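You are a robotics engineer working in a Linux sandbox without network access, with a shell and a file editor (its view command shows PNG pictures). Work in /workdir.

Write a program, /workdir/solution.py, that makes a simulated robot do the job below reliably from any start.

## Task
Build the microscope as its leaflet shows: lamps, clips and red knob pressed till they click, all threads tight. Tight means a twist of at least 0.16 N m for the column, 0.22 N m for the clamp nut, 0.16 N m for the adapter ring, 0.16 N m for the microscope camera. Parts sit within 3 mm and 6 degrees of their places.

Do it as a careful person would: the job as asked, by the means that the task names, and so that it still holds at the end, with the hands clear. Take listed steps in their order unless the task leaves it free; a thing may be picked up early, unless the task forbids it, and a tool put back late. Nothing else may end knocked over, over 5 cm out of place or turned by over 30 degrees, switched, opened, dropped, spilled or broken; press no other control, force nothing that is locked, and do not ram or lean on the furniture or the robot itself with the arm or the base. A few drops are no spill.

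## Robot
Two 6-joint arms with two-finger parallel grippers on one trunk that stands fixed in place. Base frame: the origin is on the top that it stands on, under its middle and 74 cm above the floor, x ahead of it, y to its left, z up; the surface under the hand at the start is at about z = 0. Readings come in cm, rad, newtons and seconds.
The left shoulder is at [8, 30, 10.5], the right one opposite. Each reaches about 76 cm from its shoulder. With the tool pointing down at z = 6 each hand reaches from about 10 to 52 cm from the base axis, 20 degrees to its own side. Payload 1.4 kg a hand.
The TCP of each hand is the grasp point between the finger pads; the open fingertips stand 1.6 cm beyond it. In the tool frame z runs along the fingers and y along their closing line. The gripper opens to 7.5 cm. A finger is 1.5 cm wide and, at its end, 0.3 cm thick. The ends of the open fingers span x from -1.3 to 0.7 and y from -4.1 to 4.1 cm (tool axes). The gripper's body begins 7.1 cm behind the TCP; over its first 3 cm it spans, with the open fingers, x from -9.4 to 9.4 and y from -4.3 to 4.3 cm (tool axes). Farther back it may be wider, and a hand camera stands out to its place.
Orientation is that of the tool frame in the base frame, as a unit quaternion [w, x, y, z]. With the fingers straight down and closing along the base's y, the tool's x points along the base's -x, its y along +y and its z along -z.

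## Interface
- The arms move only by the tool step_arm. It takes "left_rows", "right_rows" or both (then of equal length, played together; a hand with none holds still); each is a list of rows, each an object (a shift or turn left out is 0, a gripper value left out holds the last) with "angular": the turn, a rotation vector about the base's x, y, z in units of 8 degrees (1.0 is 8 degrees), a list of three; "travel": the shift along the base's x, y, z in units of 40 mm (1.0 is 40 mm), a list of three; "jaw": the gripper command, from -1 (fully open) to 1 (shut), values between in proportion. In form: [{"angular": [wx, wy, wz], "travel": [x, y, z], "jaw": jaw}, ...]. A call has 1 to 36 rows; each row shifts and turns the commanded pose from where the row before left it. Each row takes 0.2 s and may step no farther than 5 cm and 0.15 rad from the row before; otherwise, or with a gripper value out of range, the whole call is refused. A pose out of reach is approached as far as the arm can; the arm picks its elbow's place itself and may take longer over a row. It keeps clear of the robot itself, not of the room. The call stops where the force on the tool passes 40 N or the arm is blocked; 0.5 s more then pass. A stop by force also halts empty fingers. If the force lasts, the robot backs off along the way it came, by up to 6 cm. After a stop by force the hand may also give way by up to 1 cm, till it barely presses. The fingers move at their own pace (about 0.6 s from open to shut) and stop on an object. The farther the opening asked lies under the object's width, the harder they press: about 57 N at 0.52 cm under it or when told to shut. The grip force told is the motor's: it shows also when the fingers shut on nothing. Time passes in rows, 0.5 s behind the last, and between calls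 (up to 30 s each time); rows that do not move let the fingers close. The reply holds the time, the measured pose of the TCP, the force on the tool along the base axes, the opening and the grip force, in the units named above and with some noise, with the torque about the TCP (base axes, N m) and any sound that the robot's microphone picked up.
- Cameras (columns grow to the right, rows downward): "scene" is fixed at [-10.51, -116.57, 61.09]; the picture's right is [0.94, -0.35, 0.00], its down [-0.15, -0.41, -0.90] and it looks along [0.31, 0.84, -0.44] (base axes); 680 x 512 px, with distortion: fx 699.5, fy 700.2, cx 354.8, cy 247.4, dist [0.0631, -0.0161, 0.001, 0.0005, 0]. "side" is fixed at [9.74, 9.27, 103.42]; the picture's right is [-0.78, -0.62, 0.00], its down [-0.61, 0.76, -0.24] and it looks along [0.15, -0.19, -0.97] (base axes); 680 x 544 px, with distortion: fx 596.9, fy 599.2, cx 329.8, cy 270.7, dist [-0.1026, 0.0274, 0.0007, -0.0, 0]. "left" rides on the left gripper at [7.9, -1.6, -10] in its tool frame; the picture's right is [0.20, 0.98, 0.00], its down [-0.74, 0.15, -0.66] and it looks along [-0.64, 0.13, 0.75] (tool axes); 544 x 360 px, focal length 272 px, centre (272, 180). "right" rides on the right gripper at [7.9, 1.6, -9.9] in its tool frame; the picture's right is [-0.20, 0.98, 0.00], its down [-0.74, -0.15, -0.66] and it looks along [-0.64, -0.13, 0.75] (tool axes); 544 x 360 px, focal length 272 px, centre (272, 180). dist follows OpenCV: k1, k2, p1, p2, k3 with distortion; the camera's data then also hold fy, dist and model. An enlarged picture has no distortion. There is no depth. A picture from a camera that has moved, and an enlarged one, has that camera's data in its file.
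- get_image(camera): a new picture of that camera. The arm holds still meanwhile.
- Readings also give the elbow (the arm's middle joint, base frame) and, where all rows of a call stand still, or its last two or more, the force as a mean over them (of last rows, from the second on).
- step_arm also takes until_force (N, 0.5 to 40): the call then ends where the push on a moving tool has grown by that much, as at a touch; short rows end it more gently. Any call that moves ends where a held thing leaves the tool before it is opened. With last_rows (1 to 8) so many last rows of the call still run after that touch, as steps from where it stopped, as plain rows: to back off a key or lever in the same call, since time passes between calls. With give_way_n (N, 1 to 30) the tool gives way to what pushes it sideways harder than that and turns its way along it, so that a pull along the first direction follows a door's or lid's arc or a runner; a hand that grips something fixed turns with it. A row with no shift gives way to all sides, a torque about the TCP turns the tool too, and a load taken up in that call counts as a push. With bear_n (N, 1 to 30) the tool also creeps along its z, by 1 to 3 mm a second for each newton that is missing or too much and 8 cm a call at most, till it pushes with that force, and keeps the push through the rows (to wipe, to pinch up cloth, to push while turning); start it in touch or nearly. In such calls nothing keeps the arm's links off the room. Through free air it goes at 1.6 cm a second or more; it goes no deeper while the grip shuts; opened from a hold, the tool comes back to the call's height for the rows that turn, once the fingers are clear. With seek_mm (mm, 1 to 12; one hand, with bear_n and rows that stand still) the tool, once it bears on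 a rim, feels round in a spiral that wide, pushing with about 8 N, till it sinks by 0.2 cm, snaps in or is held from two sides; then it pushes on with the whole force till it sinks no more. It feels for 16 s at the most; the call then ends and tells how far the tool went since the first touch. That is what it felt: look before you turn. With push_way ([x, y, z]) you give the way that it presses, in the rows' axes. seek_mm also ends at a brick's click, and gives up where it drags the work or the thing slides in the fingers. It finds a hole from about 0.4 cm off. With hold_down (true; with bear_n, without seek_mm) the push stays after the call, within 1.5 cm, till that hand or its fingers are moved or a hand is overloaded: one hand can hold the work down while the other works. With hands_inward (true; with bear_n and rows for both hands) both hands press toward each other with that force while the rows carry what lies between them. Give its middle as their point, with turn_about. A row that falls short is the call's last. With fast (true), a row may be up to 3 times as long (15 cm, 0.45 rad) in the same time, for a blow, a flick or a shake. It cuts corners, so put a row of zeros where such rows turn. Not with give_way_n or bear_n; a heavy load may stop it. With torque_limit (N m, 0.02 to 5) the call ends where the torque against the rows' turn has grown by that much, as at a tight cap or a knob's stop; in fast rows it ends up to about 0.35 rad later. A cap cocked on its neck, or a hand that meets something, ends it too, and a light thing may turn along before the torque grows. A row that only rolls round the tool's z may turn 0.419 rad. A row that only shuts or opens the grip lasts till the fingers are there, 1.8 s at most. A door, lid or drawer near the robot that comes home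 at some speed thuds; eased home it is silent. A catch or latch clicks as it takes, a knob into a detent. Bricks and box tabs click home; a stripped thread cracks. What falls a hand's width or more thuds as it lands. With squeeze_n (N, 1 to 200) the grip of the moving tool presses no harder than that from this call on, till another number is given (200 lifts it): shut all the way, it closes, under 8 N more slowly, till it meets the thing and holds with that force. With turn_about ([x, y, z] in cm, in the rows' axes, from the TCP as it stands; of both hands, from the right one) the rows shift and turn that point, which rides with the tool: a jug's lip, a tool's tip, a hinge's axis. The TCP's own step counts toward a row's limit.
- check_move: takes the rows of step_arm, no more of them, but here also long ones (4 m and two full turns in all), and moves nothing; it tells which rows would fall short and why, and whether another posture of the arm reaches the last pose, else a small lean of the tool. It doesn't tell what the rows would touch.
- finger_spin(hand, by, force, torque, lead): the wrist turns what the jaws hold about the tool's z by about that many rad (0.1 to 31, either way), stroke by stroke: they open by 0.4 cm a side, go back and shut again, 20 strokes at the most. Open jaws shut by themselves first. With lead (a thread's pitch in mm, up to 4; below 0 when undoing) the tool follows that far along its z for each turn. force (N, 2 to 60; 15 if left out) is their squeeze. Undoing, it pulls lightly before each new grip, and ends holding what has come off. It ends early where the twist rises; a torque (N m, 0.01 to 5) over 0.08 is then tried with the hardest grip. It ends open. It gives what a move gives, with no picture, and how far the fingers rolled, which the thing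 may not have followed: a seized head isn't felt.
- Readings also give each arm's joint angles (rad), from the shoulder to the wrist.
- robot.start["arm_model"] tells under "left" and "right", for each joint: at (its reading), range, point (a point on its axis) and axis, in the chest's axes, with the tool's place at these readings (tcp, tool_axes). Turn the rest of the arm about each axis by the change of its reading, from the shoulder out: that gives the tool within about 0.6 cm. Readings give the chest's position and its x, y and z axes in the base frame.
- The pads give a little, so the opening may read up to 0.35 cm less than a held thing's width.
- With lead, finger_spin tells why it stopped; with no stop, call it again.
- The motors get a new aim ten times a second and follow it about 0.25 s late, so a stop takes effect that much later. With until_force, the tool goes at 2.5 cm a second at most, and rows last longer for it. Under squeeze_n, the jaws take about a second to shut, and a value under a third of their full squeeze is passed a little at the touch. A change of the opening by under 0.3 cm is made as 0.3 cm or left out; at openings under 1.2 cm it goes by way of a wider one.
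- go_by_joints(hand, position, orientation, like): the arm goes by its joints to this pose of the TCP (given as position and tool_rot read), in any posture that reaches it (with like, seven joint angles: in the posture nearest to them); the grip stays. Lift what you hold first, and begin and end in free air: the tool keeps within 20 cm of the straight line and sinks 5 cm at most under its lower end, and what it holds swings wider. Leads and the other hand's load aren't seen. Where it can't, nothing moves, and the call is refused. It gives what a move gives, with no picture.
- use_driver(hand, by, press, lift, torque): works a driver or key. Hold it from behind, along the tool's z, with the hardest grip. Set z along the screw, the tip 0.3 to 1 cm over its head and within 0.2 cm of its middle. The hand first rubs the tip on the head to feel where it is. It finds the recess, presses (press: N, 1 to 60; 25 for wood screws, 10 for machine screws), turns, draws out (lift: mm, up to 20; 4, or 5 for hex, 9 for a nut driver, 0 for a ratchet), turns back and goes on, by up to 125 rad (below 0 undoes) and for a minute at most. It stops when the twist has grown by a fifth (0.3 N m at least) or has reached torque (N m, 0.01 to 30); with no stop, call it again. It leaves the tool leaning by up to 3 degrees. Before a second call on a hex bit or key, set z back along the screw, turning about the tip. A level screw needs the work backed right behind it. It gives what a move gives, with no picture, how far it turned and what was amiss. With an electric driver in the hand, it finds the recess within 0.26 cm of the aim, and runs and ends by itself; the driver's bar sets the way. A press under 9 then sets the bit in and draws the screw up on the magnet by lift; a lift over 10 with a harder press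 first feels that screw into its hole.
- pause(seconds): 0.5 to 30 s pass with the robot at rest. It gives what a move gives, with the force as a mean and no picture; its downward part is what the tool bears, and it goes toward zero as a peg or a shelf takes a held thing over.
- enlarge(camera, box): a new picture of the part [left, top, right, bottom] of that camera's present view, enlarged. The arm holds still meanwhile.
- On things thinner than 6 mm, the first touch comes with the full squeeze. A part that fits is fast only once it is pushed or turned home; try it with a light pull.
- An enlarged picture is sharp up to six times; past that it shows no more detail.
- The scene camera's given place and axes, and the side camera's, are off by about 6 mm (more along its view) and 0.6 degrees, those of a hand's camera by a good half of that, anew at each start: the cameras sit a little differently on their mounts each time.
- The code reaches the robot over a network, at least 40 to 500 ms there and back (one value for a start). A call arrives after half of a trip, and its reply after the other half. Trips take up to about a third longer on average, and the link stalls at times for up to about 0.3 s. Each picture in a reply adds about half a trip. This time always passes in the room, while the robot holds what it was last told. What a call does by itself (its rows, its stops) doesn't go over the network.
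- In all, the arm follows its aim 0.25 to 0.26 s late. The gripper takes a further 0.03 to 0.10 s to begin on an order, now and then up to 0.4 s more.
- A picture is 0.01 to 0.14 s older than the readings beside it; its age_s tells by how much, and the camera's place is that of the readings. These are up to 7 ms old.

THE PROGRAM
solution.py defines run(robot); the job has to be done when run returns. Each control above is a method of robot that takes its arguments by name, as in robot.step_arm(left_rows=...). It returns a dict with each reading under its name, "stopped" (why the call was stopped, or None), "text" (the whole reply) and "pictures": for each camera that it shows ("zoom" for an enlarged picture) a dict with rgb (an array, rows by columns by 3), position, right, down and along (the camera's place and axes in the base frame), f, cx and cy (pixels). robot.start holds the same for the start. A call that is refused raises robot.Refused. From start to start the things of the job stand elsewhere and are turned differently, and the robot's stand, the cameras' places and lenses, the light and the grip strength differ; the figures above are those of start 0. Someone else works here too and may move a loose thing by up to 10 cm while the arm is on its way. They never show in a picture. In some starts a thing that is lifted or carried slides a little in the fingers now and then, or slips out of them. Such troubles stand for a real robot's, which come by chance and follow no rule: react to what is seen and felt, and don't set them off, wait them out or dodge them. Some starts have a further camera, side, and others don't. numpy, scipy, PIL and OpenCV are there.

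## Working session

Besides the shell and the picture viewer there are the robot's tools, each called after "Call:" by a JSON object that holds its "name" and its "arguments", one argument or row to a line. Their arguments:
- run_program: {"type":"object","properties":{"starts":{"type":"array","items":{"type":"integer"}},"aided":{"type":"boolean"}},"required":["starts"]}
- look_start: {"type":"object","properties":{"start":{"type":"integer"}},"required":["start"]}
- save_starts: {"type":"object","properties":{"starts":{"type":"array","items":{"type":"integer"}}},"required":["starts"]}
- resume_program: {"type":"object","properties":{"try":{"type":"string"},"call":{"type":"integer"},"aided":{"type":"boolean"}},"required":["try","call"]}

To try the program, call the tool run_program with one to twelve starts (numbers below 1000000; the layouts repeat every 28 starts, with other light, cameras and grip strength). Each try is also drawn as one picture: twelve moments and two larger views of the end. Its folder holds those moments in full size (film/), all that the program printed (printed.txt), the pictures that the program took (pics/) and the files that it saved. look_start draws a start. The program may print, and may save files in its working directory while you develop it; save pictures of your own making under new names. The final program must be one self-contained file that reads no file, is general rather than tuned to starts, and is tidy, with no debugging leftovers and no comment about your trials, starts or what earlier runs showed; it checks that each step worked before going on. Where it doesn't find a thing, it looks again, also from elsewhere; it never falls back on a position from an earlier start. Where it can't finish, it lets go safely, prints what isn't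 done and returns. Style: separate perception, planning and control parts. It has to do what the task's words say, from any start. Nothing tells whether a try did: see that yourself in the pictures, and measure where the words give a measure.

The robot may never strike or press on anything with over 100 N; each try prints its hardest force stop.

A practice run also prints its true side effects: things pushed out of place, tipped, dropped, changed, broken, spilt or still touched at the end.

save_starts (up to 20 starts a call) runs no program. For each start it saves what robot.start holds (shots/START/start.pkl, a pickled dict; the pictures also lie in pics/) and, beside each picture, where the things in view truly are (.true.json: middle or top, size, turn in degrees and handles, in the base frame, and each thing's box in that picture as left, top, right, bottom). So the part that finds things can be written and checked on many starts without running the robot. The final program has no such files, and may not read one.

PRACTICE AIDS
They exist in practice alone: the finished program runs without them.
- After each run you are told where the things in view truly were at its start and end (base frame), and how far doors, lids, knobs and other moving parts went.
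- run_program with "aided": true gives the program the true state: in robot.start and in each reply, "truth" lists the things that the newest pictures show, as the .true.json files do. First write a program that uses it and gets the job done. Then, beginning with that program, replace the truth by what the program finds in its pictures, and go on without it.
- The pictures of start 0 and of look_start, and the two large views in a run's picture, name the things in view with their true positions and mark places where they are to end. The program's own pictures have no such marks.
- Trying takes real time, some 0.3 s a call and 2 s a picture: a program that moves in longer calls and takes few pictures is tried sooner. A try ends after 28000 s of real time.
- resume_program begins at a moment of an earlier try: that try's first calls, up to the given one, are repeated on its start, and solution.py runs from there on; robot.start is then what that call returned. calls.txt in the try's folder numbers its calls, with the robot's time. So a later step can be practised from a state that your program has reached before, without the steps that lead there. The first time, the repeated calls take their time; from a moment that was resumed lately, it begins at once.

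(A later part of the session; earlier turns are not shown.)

```bash
cd /workdir && cat src/k_job.py
```

```text
from j_crew import *

# =====================================================================================
# The job, part 1: taking a part and bringing it home.
# =====================================================================================


class Load:
    """A part in a hand.  yaw is how it is to stand on its seat, and slide the height at which it is let go."""

    def __init__(self, belief, name, taking):
        self.belief, self.name, self.part = belief, name, PARTS[name]
        self.planned, self.hand, self.grip = taking, taking.hand, taking.grip
        self.yaw = self.slide = 0.0
        self.clicks_before = np.inf

    @property
    def hold(self):
        return inv(self.belief.place(self.name)) @ self.belief.place(self.hand)

    def taking(self):
        """The hold as it has turned out."""
        taking = copy(self.planned)
        taking.hold = self.hold
        return taking

    def seat(self, z=0.0):
        return seat_of(self.belief, self.name, z, self.yaw)

    def tool(self, z=0.0):
        return self.seat(z) @ self.hold

    def miss(self):
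        return untwist(inv(self.seat()) @ self.belief.place(self.name))

    def pin(self):
        """An arm that is held by its far end may turn in the fingers, but its sleeve stays on the column."""
        self.belief.loosen(self.name, spread(0.02, 0.5, self.grip.middle))
        self.belief.fuse(self.name, self.part.host, self.part.seat @ upright(0, 0, 0, self.yaw + self.miss()[5]),
                         np.diag([400.0, 400, 100, 0, 0, 0]))

    def swung(self, z):
        """The tool pose that gives the part a height and its yaw, and leaves the rest to what guides it."""
        miss, tool = self.miss(), self.belief.place(self.hand)
        return shifted(turned(tool, -EZ * miss[5], self.belief.place(self.name)[:3, 3]), EZ * (z - miss[2]))


class Handler(Crew):
    def __init__(self, robot, belief=None):
        super().__init__(robot, belief)
        self.load, self.steadied, self.clicked, self.homed, self.clamped = None, None, set(), set(), False
        self.holds_used, self.attempt = {name: [] for name in PARTS}, 0

    def planner(self, name):
        return Planner(self.belief, name, self.holds_used[name], self.attempt)

    # ---------------------------------------------------------------- taking

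    def hover(self, name, choices):
        """Bring an open hand near a part for the best hold that can be come at; tells the hold and the way back."""
        for _, taking in choices:
            hand, tool = taking.hand, self.belief.place(name) @ taking.hold
            above = way_out(self.room(hand, other_arm=not self.may_move(OTHER[hand])), tool, taking.body)
            if above is not None:
                self.holds_used[name].append((hand, tool))
                self.arms[hand].open(taking.grip.opening)
                self.go(hand, self.arms[hand].posture(above), [tool])
                log("TAKE", name, hand, taking.lean / DEG, taking.heading / DEG, taking.grip.tip, taking.grip.at)
                return taking, above[:3, 3] - tool[:3, 3]
        raise NoWay(f"no way to take the {name}")

    def close_on(self, name, choices, squeeze=200):
        """Shut a hand on a part where it is."""
        belief = self.belief
        taking, back = self.hover(name, choices)
        arm, root = self.arms[taking.hand], belief.root(name)
        if root not in SIDE:
            belief.loosen(root, in_plane(belief.place(root), 0.2, 1.0))
        if belief.parent[name] in (None, "tray"):
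            belief.loosen(name, in_plane(belief.place(name), 0.15, 4 * shows_yaw(name)))
        self.eyes.measure_all(self.eyes.picture(arm.hand))
        seen = self.inspect(arm.hand, name, points_of(name, belief.place(name)))
        self.heed()
        if not seen and not self.confirm(name, OTHER[arm.hand]):
            raise Missing(name)
        arm.line(shifted(belief.place(name) @ taking.hold, 0.5 * back))
        self.inspect(arm.hand, name, points_of(name, belief.place(name)))
        arm.approach(belief.place(name) @ taking.hold)
        log("at grasp", untwist(inv(belief.place(name) @ taking.hold) @ arm.tool) * SHOW)
        self.shut_on(name, taking, squeeze)
        return taking

    def shut_on(self, name, taking, squeeze):
        arm = self.arms[taking.hand]
        width = arm.shut(squeeze)
        log("width", width, taking.grip.width)
        if abs(width + 0.1 - taking.grip.width) > 0.37:
            arm.open(taking.grip.opening)
            raise Trouble(f"the {name} is not between the fingers as it should be")

    def grasp(self, name, choices):
        belief, taking = self.belief, self.close_on(name, choices)
        fingers, grip = taking.hand + " fingers", taking.grip
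        local = inv(belief.place(fingers)) @ belief.place(name)
        middle = apply(local, grip.middle)
        doubt = spread(0.12, (2.5, 2.5, 5 * shows_yaw(name)), grip.middle)
        belief.put(name, shifted(local, -EY * middle[1]), doubt, fingers)
        self.load = Load(belief, name, taking)
        return self.load

    def pick_up(self, name, choices):
        load = self.grasp(name, choices)
        arm = self.arms[load.hand]
        arm.weight = load.part.weight
        arm.line(shifted(arm.tool, EZ * (load.part.lift + 2.0)), step=0.6)
        seen = self.inspect(arm.hand, name, points_of(name, self.belief.place(name)))
        log("in hand", seen, untwist(load.planned.hold @ self.belief.local[name]) * SHOW, "force", arm.force)

    def open_up(self, load, local, doubt, parent):
        """Let go of a part, which then is expected at some place on a parent, and draw the hand away."""
        arm, was = self.arms[load.hand], (shape_of(load.name), self.belief.place(load.name))
        arm.relax()
        arm.open(load.grip.ajar)
        self.belief.put(load.name, local, doubt, parent)
        self.load, self.swept = None, []
        self.withdraw(load.hand, [was])

    # ---------------------------------------------------------------- changing the hold

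    def put_aside(self, load, place):
        arm, name = self.arms[load.hand], load.name
        self.go(load.hand, arm.posture(shifted(place @ load.hold, 3 * EZ)), [place @ load.hold])
        self.glance(load, points_of(name, place))
        arm.settle(shifted(place @ load.hold, 0.6 * EZ), 0.2)
        arm.line(shifted(place @ load.hold, -0.3 * EZ), step=0.3, rest=1)
        there = self.belief.place(name)
        log("aside", untwist(inv(place) @ there) * SHOW)
        there = resting(place, there)
        self.open_up(load, there, in_plane(there, 0.4, 4, *(() if is_standing(there) else (0.1, 5))), None)
        if not self.confirm(name, load.hand):
            raise Missing(name)

    def hand_over(self, load, place, taker):
        giver = self.arms[load.hand]
        self.go(load.hand, giver.posture(place @ load.hold))
        self.glance(load, points_of(load.name, place))
        self.grasp(load.name, [(0, taker)])
        self.arms[taker.hand].weight, giver.weight = load.part.weight, 0.0
        giver.open(load.grip.opening)
        self.withdraw(load.hand)
        self.park(load.hand)

    def fetch(self, name):
        """Get a part into a hold in which it can be put home; tells how to put it."""
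        for _ in range(5):
            planner, load = self.planner(name), self.load
            if load is None:
                self.pick_up(name, planner.first_holds(self.free_spots(name)))
                continue
            ways = puttings(planner.without[load.hand], name, load.grip, load.hold)
            if ways:
                return ways[0]
            spots = self.free_spots(name)
            for _, way in (planner.detours([(0.0, load.taking())], spots) or planner.detours([(0.0, load.planned)], spots)
                           or planner.resting_places(load.planned, spots))[:1]:
                log("DETOUR", way.place[:3, 3], yaw_of(way.place) / DEG, way.taker and way.taker.lean / DEG)
                if way.taker:
                    self.hand_over(load, way.place, way.taker)
                else:
                    self.put_aside(load, way.place)
        raise NoWay(f"no hold in which the {name} can be put home")

    # ---------------------------------------------------------------- bringing home

    def glance(self, load, points):
        """Measure afresh how a part sits in the hand after it was carried; tells whether it was made out."""
        belief = self.belief
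        belief.loosen(load.name, spread(0.1, 2.0, load.grip.middle))
        belief.loosen("base", in_plane(belief.place("base"), 0.1, 0.4))
        self.eyes.measure_all(self.eyes.picture(load.hand))
        return self.inspect(load.hand, load.name, points)

    def remeasure(self, load, points, tried=None):
        """Measure a held part and some points of the work with both cameras."""
        name, other = load.name, OTHER[load.hand]
        points = np.vstack([points, points_of(name, self.belief.place(name))])
        self.eyes.seen, self.eyes.missed = set(), set()
        seen = self.glance(load, points)
        log("remeasured", load.hand, int(seen), load.miss() * SHOW)
        self.watch(other, name, points, tried)
        if not self.inspect(other, name, points) and not seen:
            raise Missing(name)
        log("remeasured", other, load.miss() * SHOW)
        if "base" in self.eyes.missed - self.eyes.seen and not self.confirm("base", other):
            raise Missing("base")

    def check(self, load):
        """Measure a held part against what it goes onto."""
        points = np.vstack([points_of(load.name, self.belief.place(load.name)), load.seat(load.miss()[2] - 1.5)[:3, 3]])
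        if not any([self.inspect(hand, load.name, points) for hand in SIDE]):
            self.remeasure(load, points)

    def bring(self, load, putting):
        arm, part = self.arms[load.hand], load.part
        load.yaw, load.slide = putting.yaw, putting.slide
        stops = [load.tool(z) for z in np.linspace(part.depth + 1.2, load.slide, 4)]
        self.go(load.hand, arm.posture(stops[0]), stops[1:])
        self.keep_free(load.hand, stops + [shifted(stops[-1], -5 * EZ)] * (part.joint == "click"))
        self.remeasure(load, points_of(load.name, load.seat(part.depth - part.lead)))

    def align(self, load, height):
        arm = self.arms[load.hand]
        arm.line(load.tool(height), step=0.7)
        for _ in range(3):
            self.check(load)
            for _ in range(3):
                if np.hypot(*load.miss()[:2]) > 0.08 or np.linalg.norm(load.miss()[3:]) > 0.8 * DEG:
                    arm.correct(load.tool(height))
            log("aligned", load.miss() * SHOW)
            if np.hypot(*load.miss()[:2]) < 0.12:
                break

    def sink(self, load, height, enough, step, shake=0.4):
        """Lower a held part to a height; if it stops short of enough, on a rim or by the joints' friction, nudge and shake it."""
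        arm = self.arms[load.hand]
        arm.line(load.tool(height), step=step)
        log("lowered", height, load.miss() * SHOW, arm.force)
        if load.miss()[2] > enough:
            arm.line(load.tool(height), push=7.5 * shake, rest=2)
            log("nudged", load.miss() * SHOW, arm.force)
        if load.miss()[2] > enough:
            arm.wiggle(load.tool(load.miss()[2] - 0.75 * shake), shake, 3)
            log("wiggled", load.miss() * SHOW, arm.force)
        return load.miss()[2] <= enough

    def enter(self, load, end):
        """Start a held part into its fit, which it is to follow down to some height."""
        arm, part = self.arms[load.hand], load.part
        gate = part.depth - part.lead
        if part.lead:
            arm.settle(load.tool(part.depth + 0.45), 0.2)
        tried = []
        for shake in (0.4, 0.75, 1.1):
            self.align(load, gate + 0.45)
            if self.sink(load, max(end, gate - 0.9), max(end + 0.2, gate - 0.5, 0.3), 0.25, shake):
                return
            arm.line(load.tool(gate + 0.8), step=0.5)
            self.remeasure(load, points_of(load.name, load.seat(gate)), tried)
        raise Trouble(f"the {load.name} doesn't go in")

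    def poise(self, load):
        """Hold a part that is let go above its fit true, with the fingertips just clear of the rim."""
        tips = apply(load.hold, hand_body(load.hand, round(load.grip.width, 1)).points)[:, 2].min()
        self.align(load, load.part.depth - min(tips, 0) + 0.2)

    def slide_down(self, load, end):
        start = load.miss()[2]
        for height in np.linspace(start, end, 2 + int(abs(start - end) / 2))[1:]:
            if not self.sink(load, height, height + 0.35, 0.5):
                break

    def square_up(self, load):
        """Turn a part that is guided by its fit to its yaw."""
        arm, height = self.arms[load.hand], min(load.miss()[2], load.slide)
        for _ in range(4):
            if self.clamped and load.name in ARMS:
                load.pin()
            self.check(load)
            askew = abs(load.miss()[5])
            log("squaring", load.miss() * SHOW)
            if askew < 0.5 * load.part.play:
                break
            arm.relax()
            arm.settle(load.swung(height), 0.15, 4, 0.3 * load.part.play)
            self.allow_creep(askew / DEG * (load.name in ARMS))

    def has_clicked(self, load):
        if self.arms[load.hand].clicks > load.clicks_before:
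            self.clicked.add(load.name)
        return load.name in self.clicked

    def press(self, load):
        """Push harder and harder until the part clicks.  One that is a little askew jams, so the firmest pushes rock it."""
        arm, tool = self.arms[load.hand], load.swung(load.miss()[2])
        q, start, last = arm.posture(tool), load.miss(), 0
        for push in (10, 15, 20, 24, 28, 31, 34, 37):
            stopped, last = arm.bear(q, last, push), push
            if push >= load.part.snap and not stopped and not self.has_clicked(load):
                stopped = arm.rock(tool, load.seat()[:3, 3], 3.5 * DEG, push)
            log("push", push, arm.force, load.miss() * SHOW, self.has_clicked(load), stopped)
            if stopped or self.has_clicked(load) or np.hypot(*(load.miss() - start)[:2]) > 1.0:
                break
        arm.send([arm.aim_for(q)], step=1.0, rest=2)
        self.has_clicked(load)

    def set_home(self, load):
        """Take a part that is in its fit the rest of the way, and let it go."""
        part = load.part
        if part.is_poised:
            self.poise(load)
        elif part.joint == "loose" and load.miss()[2] > load.slide + 0.15:
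            self.slide_down(load, load.slide)
        if not part.any_yaw:
            self.square_up(load)
        if part.joint == "click" and not self.has_clicked(load) and not is_makeshift(part, load.grip):
            self.press(load)
        miss = load.miss()
        self.open_up(load, *self.landing(load))
        log("let go", miss * SHOW)
        self.examine(load.name, miss[2])

    def landing(self, load):
        """Where a part in its fit comes to rest once it is free, with what doubt, and on what."""
        part = load.part
        rest = self.rest_of(load.name) @ upright(0, 0, part.rest * (part.joint == "thread"), load.yaw + load.miss()[5])
        return rest, spread((0.1, 0.1, 0.25), (1.5, 1.5, 3 * shows_yaw(load.name))), part.host

    def deliver(self, load, putting):
        self.bring(load, putting)
        load.clicks_before = self.arms[load.hand].clicks
        if not load.part.is_poised:
            self.enter(load, load.slide if load.part.joint == "loose" else load.part.rest - 0.1)
        self.set_home(load)

    # ---------------------------------------------------------------- holding the work

    def holds_in_place(self, name):
        """Holds on a seated part by a free hand, well away from the other one if that can't make room."""
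        place = self.belief.place(name)
        for cost, taking in self.planner(name).in_place()[:80]:
            hand, other = taking.hand, OTHER[taking.hand]
            if self.may_move(hand) and (self.may_move(other) or arms_apart(
                    self.belief, {hand: joints_for(hand, place @ taking.hold), other: None}) > 3):
                yield cost, taking

    def take_in_place(self, name, choices, yaw=0.0):
        """Take hold of a part on its host, on which it is to have some yaw."""
        load = self.grasp(name, choices)
        load.yaw = load.miss()[5] if load.part.any_yaw else yaw
        load.clicks_before = self.arms[load.hand].clicks
        self.keep_free(load.hand, [self.arms[load.hand].tool, load.tool()])
        self.remeasure(load, points_of(name, load.seat()))
        return load

    def steady(self, choices):
        """Take hold of the screen bracket, and keep it level and true."""
        load = self.take_in_place("screen bracket", choices)
        self.load, self.steadied, self.swept = None, load, []
        if not self.clamped:
            self.arms[load.hand].settle(load.tool(), 0.1)
        self.square_up(load)
        self.belief.put("washer", PARTS["washer"].seat, spread(0.06, 1), "base")

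    def let_be(self):
        load, self.steadied = self.steadied, None
        if load is not None:
            self.set_down_in_place(load)

    def set_down_in_place(self, load):
        local = load.part.seat @ upright(0, 0, 0, load.yaw + load.miss()[5])
        self.open_up(load, local, spread((0.1, 0.1, 0.15), (2, 2.5, 1.5 * shows_yaw(load.name))), load.part.host)

    # ---------------------------------------------------------------- looking at the work

    def rest_of(self, name):
        return PARTS[name].seat if self.clamped else PARTS[name].seat @ PARTS[name].sag

    def miss_of(self, name):
        """How far a part on its host is from its seat."""
        local = inv(self.rest_of(name)) @ self.belief.local[name]
        return untwist(local @ upright(0, 0, 0, -yaw_of(local) * PARTS[name].any_yaw))

    def allow_creep(self, degrees):
        for name in ARMS:
            if self.belief.parent[name] == "base":
                self.belief.loosen(name, spread(0, np.array([0.25, 0.25, 1]) * degrees))

    def yaw_on_base(self, name):
        """The yaw of a part that looks the same after half a turn."""
        return wrap(yaw_of(inv(self.belief.place("base")) @ self.belief.place(name)), np.pi)

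    def examine(self, name, let_go_at=0.0):
        """Measure a part on its host; it may have stuck anywhere up to the height at which it was let go."""
        belief, tried = self.belief, []
        local, doubt, host = belief.local[name], belief.doubt(name, belief.parent[name]), belief.parent[name]
        guesses = [local @ upright(0, 0, z) for z in (0, *np.arange(let_go_at, 0.9, -1.2))]
        points = np.vstack([points_of(name, belief.place(host) @ guess) for guess in guesses[:2]])
        for attempt in range(4):
            hands = [hand for hand in SIDE if self.sees(hand, name, points) > 0.3]
            if attempt or not hands:
                hands = sorted(SIDE, key=lambda hand: -SIDE[hand] * points[0, 1])[attempt % 2:][:1]
                self.watch(hands[0], name, points, tried, 0.55)
            views = [self.survey_site(hand, name, points) for hand in hands]
            for guess in guesses:
                belief.put(name, guess, doubt, host)
                if any([self.eyes.measure(view, name, 0.62).sound for view in views]) and self.miss_of(name)[2] > -0.35:
                    log("END", name, self.miss_of(name) * SHOW)
                    return
        raise Missing(name)
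```

```bash
cd /workdir && cat src/m_build.py && cat t70.py
```

```text
from l_screw import *

# =====================================================================================
# The job, part 3: the order of things, and what to do when a step has not come off.
# =====================================================================================


class Builder(Handler):
    def __init__(self, robot, belief=None):
        super().__init__(robot, belief)
        self.done, self.eased = [], 0.0

    def build(self):
        self.persist(self.survey)
        for name in PARTS:
            self.persist(self.install, name)
            self.done.append(name)
            checkpoint(self, name)
        self.persist(self.stand_back)

    def install(self, name):
        self.find_all()
        self.allow_settling()
        if self.belief.parent[name] != PARTS[name].host:
            putting = self.fetch(name)
            self.deliver(self.load, putting)
        self.finish(name)

    def finish(self, name):
        """Do what is left to do with a part that is on its host."""
        if PARTS[name].thread and name not in self.homed:
            {"column": self.screw, "nut": self.clamp, "adapter": self.run_on, "camera": self.ratchet}[name](name)
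        for _ in range(0 if PARTS[name].thread else 3):
            if not self.is_home(name):
                self.set_right(name)
        if not self.is_home(name):
            raise Trouble(f"the {name} is not home")
        self.homed.add(name)
        self.settle_down(name)
        if name in ("camera", "monitor"):
            self.secure((1.1 if name == "camera" else 1.45) * DEG)

    def stand_back(self):
        for hand in SIDE:
            self.park(hand)

    # ---------------------------------------------------------------- parts on their hosts

    def is_home(self, name):
        part, miss = PARTS[name], self.miss_of(name)
        off = np.linalg.norm(miss[:3]) + 3 * np.hypot(*miss[3:5]) if part.is_poised else miss[2]
        return off < 0.25 and abs(miss[5]) < 3 * DEG and (part.joint != "click" or name in self.clicked)

    def set_right(self, name):
        """Take hold of a part on its host again, to turn it, lower it or press it home."""
        log("REDO", name)
        self.set_home(self.take_in_place(name, self.holds_in_place(name)))

    def settle_down(self, name):
        """Take a part to be on its seat, turned as it was last seen."""
        local = self.rest_of(name) @ upright(0, 0, 0, yaw_of(inv(PARTS[name].seat) @ self.belief.local[name]))
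        self.belief.put(name, local, spread((0.04, 0.04, 0.06), (0.7, 0.7, shows_yaw(name))), PARTS[name].host)

    def allow_settling(self):
        """Parts that lie loosely on the microscope may have shifted a little."""
        for name in self.done:
            if PARTS[name].joint == "loose":
                self.belief.loosen(name, spread(0.02, (0.4, 0.4, 0.6 * shows_yaw(name))))

    # ---------------------------------------------------------------- threads

    def screw(self, name):
        screwing = Screwing(self, name)
        screwing.tighten()
        screwing.leave()

    def clamp(self, name):
        self.screw(name)
        self.clamped, self.eased = True, 0.0
        for clamped in (*ARMS, "washer"):
            self.settle_down(clamped)

    def run_on(self, name):
        """Run the adapter down till the lens turns along; it is drawn tight together with the camera."""
        screwing = Screwing(self, name)
        screwing.run_down(4.3)
        screwing.leave()

    def ratchet(self, name):
        ratchet = Ratchet(self, name)
        ratchet.run_down(4.3 if self.miss_of(name)[2] > 0.1 else 1.5)
        ratchet.tighten()
        ratchet.face_front()
        ratchet.leave()

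    # ---------------------------------------------------------------- the three arms on the column

    def measure_arms(self):
        """Measure against the base how those of the arms are turned that are not held."""
        belief, arms = self.belief, [name for name in ARMS if self.belief.parent[name] == "base"]
        for name in arms:
            self.settle_down(name)
        self.allow_creep(2.0)
        points = np.vstack([points_of(name, belief.place(name))[::3] for name in ("base", "column", *arms)])
        for asides in ((0.45, 1.4), (1.4, 0.45)):
            for hand, aside in zip(SIDE, asides):
                front = belief.place("base")[:3, :3] @ unit((-aside * SIDE[hand], -1, 0.9))
                self.view_from(hand, points, 28, lambda way: 5 * np.linalg.norm(way - front), belief.arm_things(OTHER[hand]))
                self.survey_site(hand, None, points)
            doubts = {name: np.sqrt(belief.doubt(name, "base")[5, 5]) for name in arms}
            log("ARMS", np.array([self.miss_of(name)[5] for name in arms]) / DEG, np.array([*doubts.values()]) / DEG)
            if max(doubts.values()) < 0.33 * DEG:
                break
        if max(doubts.values()) > DEG:
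            raise Missing(max(doubts, key=doubts.get))
        return {name: self.miss_of(name)[5] for name in arms}

    def swing(self, name, yaw=0.0):
        """Turn a clamped arm to a yaw."""
        log("SWING", name, yaw / DEG)
        load = self.take_in_place(name, self.holds_in_place(name), yaw)
        for held in (load, self.steadied, load) if self.steadied else (load,):
            self.square_up(held)
        self.set_down_in_place(load)

    def true_arms(self, within):
        """The arms creep round the column when they are worked on.  Under the nut they turn as one, unless one is held."""
        for attempt in range(5):
            yaws = self.measure_arms()
            low, high = min(yaws.values()), max(yaws.values())
            if max(-low, high) < within + 0.1 * attempt * DEG:
                return
            self.eased += max(0, -yaws["screen bracket"])
            anchors = anchorings(self.belief, self.planner) if high - low > 1.2 * within else []
            if not anchors:
                self.swing("focus arm", yaws["focus arm"] - (low + high) / 2)
                continue
            self.steady(anchors)
            for name in ("focus arm", "lamp bracket"):
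                if abs(self.measure_arms()[name]) > 0.7 * within:
                    self.swing(name)
            self.let_be()
        raise Trouble("the arms don't stay true")

    def secure(self, within):
        """Turning the arms back may ease the nut, and tightening the nut drags the arms along."""
        self.true_arms(within)
        if self.eased > 8 * DEG:
            self.clamp("nut")
            self.true_arms(within)

    # ---------------------------------------------------------------- when a step has not come off

    def free_load(self, load):
        """Draw a held part out of its fit, or tell that it has left the hand."""
        arm, miss = self.arms[load.hand], load.miss()
        in_fit = np.hypot(*miss[:2]) < 1.0 and miss[2] < load.part.depth + 0.5
        if abs(arm.shut() + 0.15 - load.grip.width) > 0.6:
            if in_fit:
                self.belief.put(load.name, *self.landing(load))
            else:
                self.belief.hang(load.name, None)
            self.load, arm.weight = None, 0.0
            return False
        if load.name in self.done or self.has_clicked(load):
            self.set_down_in_place(load)
        elif in_fit:
            with suppress(Trouble):
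                arm.line(load.swung(load.part.depth + 1.2), step=0.5)
        return True

    def clear_hands(self):
        self.swept, self.busy = [], set()
        self.let_be()
        for hand, arm in self.arms.items():
            if not self.belief.held(hand):
                arm.relax()
                if arm.reply.get(hand + "_finger_force", 0) > 5:
                    arm.open(min(self.belief.opening[hand] + 1.2, OPEN))
                self.withdraw(hand)

    def recover(self, trouble):
        """Get the hands clear and the belief right again."""
        belief, load = self.belief, self.load
        missing = trouble.name if isinstance(trouble, Missing) else None
        if load is not None and not self.free_load(load):
            missing = load.name
        self.clear_hands()
        if missing and belief.root(missing) not in SIDE:
            for name in reversed(belief.lineage(missing)):
                if name in PARTS and belief.parent[name] is None or not self.relocate(name):
                    return self.find_again(name)
        elif isinstance(trouble, NoWay):
            for hand in filter(self.may_move, SIDE):
                with suppress(NoWay):
                    self.park(hand)

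    def persist(self, step, *arguments):
        last = None
        for self.attempt in range(8):
            try:
                if last:
                    self.recover(last)
                return step(*arguments)
            except (Trouble, np.linalg.LinAlgError) as trouble:
                log("TROUBLE", trouble)
                checkpoint(self, "trouble")
                last = trouble
        raise last

    def lay_down(self):
        """Put whatever is in a hand on a free spot of the table."""
        if self.load is not None and self.free_load(self.load) and self.load is not None:
            for _, way in self.planner(self.load.name).resting_places(self.load.taking(), self.free_spots(self.load.name))[:1]:
                self.put_aside(self.load, way.place)

    def give_up(self, trouble):
        for step in (self.lay_down, self.clear_hands, self.stand_back):
            with suppress(Trouble):
                step()
        print(f"Stopped: {trouble}. Not done: {', '.join(name for name in PARTS if name not in self.done) or 'standing back'}.")


def run(robot):
    builder = Builder(robot)
    try:
        builder.build()
        print("The microscope is built.")
    except (Trouble, np.linalg.LinAlgError) as trouble:
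        builder.give_up(trouble)
"""offline: can a fallen part be taken and got home?  python t70.py PART [N]"""
from t14 import *
import sys
name=sys.argv[1]; N=int(sys.argv[2]) if len(sys.argv)>2 else 3; sides=[int(a) for a in sys.argv[3:]]
order=list(PARTS); prev=order[order.index(name)-1] if name!='knob' else 'knob'
rng=np.random.default_rng(1)
for k,rests in enumerate(any_way(name)):
    if sides and k not in sides or is_standing(rests[0]): continue
    res=[]
    for i in range(N):
        b,B=offline('054.%d'%(31,33,36,37,38)[i%5],prev)
        src=B.place(name)[:2,3]; dst=B.place('base')[:2,3]
        for _ in range(200):
            xy=src+rng.uniform(0,.5)*(dst-src)+rng.normal(0,3,2); B.forget(name)
            p=upright(*xy,0,rng.uniform(0,6.28))@rests[0]; p=b.eyes.landed(p,shape_of(name).middle,np.r_[xy,100])
            sk=apply(p,shape_of(name).skin(0.5))
            if all(s.distance(pl,sk,1)>-0.05 for s,pl in B.things()) and 14<xy[0]<46: break
        B.put(name,p,spread(.05,.5)); t=time.time(); pl=b.planner(name)
        pk=pl.pickings(PARTS[name].lift+1.5); d=pl.direct()
        if d: res.append('D%d(%.1f)'%(len(d),d[0][0]))
        elif not pk: res.append('NOPICK')
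        else:
            w=pl.detours(pk,b.free_spots(name)); res.append(('hand' if w[0][1].taker else 'table%d'%(tilt_of(w[0][1].place)/DEG))+'(%.1f)'%w[0][0] if w else 'NOWAY%d'%len(pk))
        res[-1]+=':%ds'%(time.time()-t)
    print(name,k,(-rests[0][2,:3]).round(2),' '.join(res),flush=True)
```

```bash
cd /workdir && cat src/j_crew.py
```

```text
from i_control import *

# =====================================================================================
# Control, part 2: the two arms together, getting about and looking.
# =====================================================================================

TRAY_ZONE = Shape(box((31, 50), (-43, -22), (9, 21), BLACK))
SURVEY = (("left", (33, -9), 1.0), ("left", (38, 12), 1.0), ("left", (20, 8), 1.0), ("left", (22, 26), 1.0),
          ("left", (30, -8), 0.6), ("right", (33, -13), 1.0), ("right", (32, -27), 1.0), ("right", (34, -42), 1.0))
SHOW = np.array([1, 1, 1, 57.3, 57.3, 57.3])


def log(*words):
    pass


def checkpoint(*words):
    pass


class Missing(Trouble):
    """A thing that is not where it was thought to be."""

    def __init__(self, name):
        super().__init__(f"the {name} is not where it should be")
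        self.name = name


def rest_postures(hand):
    """Postures that are out of the way, swung out farther and farther."""
    tool = pose(arm_foot(hand) + (19, 5 * SIDE[hand], 21), tool_turn(15 * DEG * SIDE[hand], 24 * DEG))
    return [joints_for(hand, turned(tool, EZ * SIDE[hand] * angle * DEG, arm_foot(hand))) for angle in (0, 25, 50, 75)]


def staleness(way, tried):
    """How much a direction of view is like those tried."""
    return sum(15 * max(0, way @ old - 0.8) for old in tried)


def points_of(name, place, heights=(-np.inf, np.inf)):
    """Some points on a part, between two heights on it."""
    skin = shape_of(name).skin(1.0)
    skin = skin[(skin[:, 2] > heights[0]) & (skin[:, 2] < heights[1])]
    return apply(place, skin[thinned(len(skin), 60)])


class Crew:
    def __init__(self, robot, belief=None):
        self.belief = belief or Belief()
        self.eyes = Eyes(robot, self.belief)
        self.arms = {hand: Arm(robot, self.belief, hand) for hand in SIDE}
        self.sought = {name: Quest(name, True) for name in ON_TABLE}
        self.sought["tray"].ghosts = [(TRAY_ZONE, np.eye(4))]
        self.unproven, self.swept, self.busy, self.bench = {}, [], set(), None

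    def room(self, hand, extra=(), **options):
        """As long as something is sought, the hand keeps above the tallest part."""
        quests = [*self.sought.values(), *self.unproven.values()]
        ghosts = [ghost for quest in quests for ghost in quest.ghosts]
        return Room(self.belief, hand, extra=[*extra, *ghosts], level=9.7 if quests else 0, **options)

    def may_move(self, hand):
        return hand not in self.busy and not self.belief.held(hand)

    def free_hand(self, spot):
        return min(SIDE, key=lambda hand: (not self.may_move(hand), -SIDE[hand] * (spot[1] + 5)))

    def rise(self, arm):
        """Up from the start pose, straight at first, leaning out as the wrist needs it."""
        tool = arm.tool
        across = np.cross(EZ, unit((tool[:3, 3] - arm_foot(arm.hand)) * (1, 1, 0)))
        stages = [(tool[2, 3] + 2.5, 3), (18, 13)] + [(25.5, 29)] * (arm.hand == "right")
        raised = [(shifted(tool, EZ * (z - tool[2, 3])), lean) for z, lean in stages]
        arm.line(*[turned(t, -across * lean * DEG, t[:3, 3]) for t, lean in raised], step=1.5)

    def park(self, hand, stops=(None,)):
        """Rest an arm well away from some postures of the other one."""
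        def apart(q):
            return min(5.0, *[arms_apart(self.belief, {hand: q, OTHER[hand]: stop}) for stop in stops])

        self.arms[hand].go(max(rest_postures(hand), key=apart), self.room(hand))

    def heed(self):
        """A part that has been seen to be gone from its place on the table may now be in the way anywhere."""
        for name in sorted(self.eyes.gone & set(PARTS)):
            self.eyes.gone.remove(name)
            if self.belief.knows(name) and self.belief.parent[name] is None:
                raise Missing(name)

    def go(self, hand, q, later=()):
        """Move one arm, and first the other one out of its way, also for the tool poses that come later."""
        self.heed()
        arm, other = self.arms[hand], OTHER[hand]
        stops = [q] + [arm.posture(tool) for tool in later]
        if self.may_move(other) and any(arms_apart(self.belief, {hand: s, other: None}) < 4.5 for s in stops):
            self.park(other, stops)
        try:
            arm.go(q, self.room(hand))
        except NoWay:
            if self.may_move(other):
                self.park(other, [*stops, *np.linspace(arm.joints, q, 3)])
            arm.go(q, self.room(hand, apart=2.5))

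    def keep_free(self, hand, tools):
        """Keep the other arm out of the space that this one is about to use."""
        arm = self.arms[hand]
        self.swept = [thing for tool in tools for thing in self.belief.arm_things(hand, arm.posture(tool))]

    def withdraw(self, hand, extra=()):
        """Draw a hand straight away from whatever it is close to."""
        arm, room = self.arms[hand], self.room(hand, extra, apart=0.5)
        if room.clearance(arm.joints, room.body()) < 1.2:
            away = way_out(room, arm.tool, room.body())
            with suppress(Trouble):
                arm.line(shifted(arm.tool, -2.5 * arm.tool[:3, 2]) if away is None else away)

    # ---------------------------------------------------------------- finding things

    def view_from(self, hand, points, distance, dislike, things=()):
        """Take a free hand to the best viewpoint for some points that it can get to."""
        arm, room = self.arms[hand], self.room(hand, swept=self.swept, apart=4.0)
        for _, q in zip(range(10 * self.may_move(hand)), viewpoints(room, points, distance, dislike, things)):
            with suppress(NoWay):
                if effort(q, arm.joints) > 3:
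                    arm.go(q, self.room(hand), 1)
                return

    def look_at(self, spot, distance, steepness, hand, sure=0.6, tried=()):
        """Look for things round a spot on the table, from another side than those tried."""
        other = OTHER[hand]
        if self.may_move(other) and np.linalg.norm(self.arms[other].tool[:2, 3] - spot[:2]) < 22:
            self.park(other)
        self.view_from(hand, [spot], distance, lambda way: 4 * abs(steepness - way[2]) + staleness(way, tried) / 2)
        self.look_round(hand, sure)

    def look_round(self, hand, sure=0.6):
        """Look for all that is sought; a smaller thing in the very place of a find was a piece of that one."""
        belief, view = self.belief, self.eyes.picture(hand)
        self.eyes.measure_fingers(view)
        self.eyes.measure_all(view)
        for name, quest in list(self.sought.items()):
            if name == "base" or belief.knows("base"):
                if self.eyes.search(view, name, quest, 0.47 if name == "tray" else sure):
                    log("found", name, untwist(belief.place(name)) * SHOW)
                    del self.sought[name]
                    if quest.has_fallen and not is_standing(belief.place(name)):
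                        self.unproven[name] = quest
                    for other in belief.clashing(shape_of(name), belief.place(name)):
                        if other in PARTS and belief.parent[other] is None and shape_of(other).reach < shape_of(name).reach:
                            log("mistaken", other)
                            belief.forget(other)
                            self.sought[other] = Quest(other, self.bench is None)
                    if belief.riders(name):
                        self.eyes.measure_all(view)

    def survey(self):
        for arm in self.arms.values():
            if arm.tool[2, 3] < 17:
                self.rise(arm)
        for hand, spot, steepness in SURVEY:
            self.look_at(np.array([*spot, 0]), 30, steepness, hand)
        self.find_all()
        self.bench = np.array([self.belief.place(name)[:2, 3] for name in self.belief.names()])

    def free_spots(self, name):
        """Spots on the part of the table where the kit was laid out, those between a part and the base first."""
        edges = ConvexHull(self.bench).equations
        spots = np.mgrid[16:45:4, -30:27:4].reshape(2, -1).T
        spots = spots[(spots @ edges[:, :2].T + edges[:, 2]).max(1) < 0]
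        return spots[np.argsort(np.linalg.norm(spots - 0.5 * self.belief.place(name)[:2, 3] - (13, -3), axis=1))]

    def find(self, name):
        """Look for a thing that is not known: from several sides where there are hints of it, and all over the table."""
        quest, steepness, looks = self.sought[name], cycle((0.8, 0.95, 0.65)), []

        def sides_tried(spot):
            return [way for old, way in looks if np.linalg.norm(spot - old) < 3]

        for sweep, (sure, shift) in enumerate(((0.6, 0), (0.53, -6), (0.47, 4))):
            spots, followed = [np.array([x + shift, y - shift, 0]) for y in (24, 8, -8, -24, -40) for x in (22, 38)], 0
            while spots and name in self.sought:
                hints = [spot for _, spot in sorted(quest.hints, key=lambda hint: -hint[0]) if len(sides_tried(spot)) < 3 + sweep]
                spot, followed = (hints[0], followed + 1) if hints and followed < 7 else (spots.pop(0), followed)
                log("looking for", name, spot)
                hand = self.free_hand(spot)
                self.look_at(spot, 22 + shape_of(name).reach, next(steepness), hand, sure, sides_tried(spot))
                looks.append((spot, unit(self.belief.place(hand + " eye")[:3, 3] - spot)))
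        if name in self.sought:
            raise Trouble(f"the {name} is not to be found")

    def find_all(self):
        for _ in range(2 * len(self.sought) + 5):
            if self.sought:
                self.find(next(iter(self.sought)))
            while self.unproven:
                name, quest = next(iter(self.unproven.items()))
                if self.belief.knows(name) and not self.size_up(name):
                    quest.mistakes.append(self.belief.place(name))
                    self.belief.forget(name)
                    self.sought[name] = quest
                del self.unproven[name]
        if self.sought:
            raise Trouble(f"the {next(iter(self.sought))} is not to be made out")

    def find_again(self, name):
        """Look for a thing that has been moved or has fallen, first round the place where it was."""
        belief = self.belief
        was = apply(belief.place(name), shape_of(name).middle) * (1, 1, 0)
        tall = [name, *belief.riders(name)] if belief.parent[name] or belief.riders(name) else []
        self.sought[name] = Quest(name, False, [(shape_of(thing), belief.place(thing)) for thing in tall], [(0.43, was)])
        self.eyes.gone.discard(name)
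        belief.forget(name)
        self.look_round(min(SIDE, key=lambda hand: np.linalg.norm(self.arms[hand].tool[:3, 3] - was)))
        self.find_all()

    def size_up(self, name):
        """Whether further views bear out a thing that was found lying; they also tell how it leans."""
        points, tried, sound = points_of(name, self.belief.place(name)), [], []
        while sum(sound) < 2 and len(sound) < 4:
            hand = self.free_hand(points[0])
            self.watch(hand, name, points, tried, 0.75)
            sound.append(self.eyes.measure(self.eyes.close_up(hand, points), name, 0.72).sound)
        log("sized up", name, sound, self.belief.place(name)[:3, 3], -self.belief.place(name)[2, :3])
        return sum(sound) == 2

    # ---------------------------------------------------------------- measuring things

    def survey_site(self, hand, name, points):
        """A picture enlarged round some points, in which the parts in place, but for one, have been measured."""
        belief, view = self.belief, self.eyes.close_up(hand, points)
        for other in belief.names():
            if other != name and belief.root(other) == "base":
                self.eyes.measure(view, other, 0.6)
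        return view

    def inspect(self, hand, name, points):
        view = self.survey_site(hand, name, points)
        fit = self.eyes.measure(view, name, 0.55)
        return fit.sound or fit.count > 60 and self.eyes.measure_widely(view, name)

    def confirm(self, name, hand):
        """Whether a thing is about where it should be, as seen by a hand's camera that is brought to look."""
        points = points_of(name, self.belief.place(name))
        if self.sees(hand, name, points) < 0.5:
            self.watch(hand, name, points, height=0.7)
        return self.inspect(hand, name, points)

    def relocate(self, name):
        """Whether a thing is about where it should be, as seen from any of several sides."""
        place, tried = self.belief.place(name), []
        points = points_of(name, place)
        circle = np.vstack([points_of(name, place @ upright(0, 0, 0, yaw)) for yaw in np.arange(4) * np.pi / 2])
        for hand in 2 * sorted(SIDE, key=lambda hand: -SIDE[hand] * points[0, 1]):
            self.watch(hand, name, points, tried, 0.65)
            if self.inspect(hand, name, points):
                return True
            if self.belief.parent[name] and shows_yaw(name) and self.eyes.measure_turned(self.eyes.close_up(hand, circle), name):
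                return True
        return False

    def sees(self, hand, name, points):
        """The share of some points on a part that a hand's camera sees from where it is."""
        belief = self.belief
        eye, local = belief.place(hand + " eye")[:3, 3], apply(inv(belief.place(hand + " eye")), points)
        inside = (np.abs(FOCAL * local[:, :2]) < PICTURE / 2 * local[:, 2:]).all(1) & (local[:, 2] < 32)
        things = belief.things([name]) + belief.hand_things(hand) + belief.arm_things(OTHER[hand])
        return inside.mean() * share_seen(eye, points, things)

    def watch(self, hand, name, points, tried=None, height=0.4):
        """Bring a hand's camera to see some points across the other camera's line of sight, from a side not tried."""
        belief, middle, tried = self.belief, np.mean(points, axis=0), [] if tried is None else tried
        first = unit(belief.place(OTHER[hand] + " eye")[:3, 3] - middle)

        def dislike(way):
            return 3 * (way @ first) ** 2 + 2 * abs(way[2] - height) + staleness(way, tried)

        self.view_from(hand, points, 20, dislike, belief.things([name]) + belief.arm_things(OTHER[hand]))
        tried.append(unit(belief.place(hand + " eye")[:3, 3] - middle))
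        self.eyes.measure_all(self.eyes.picture(hand))
```

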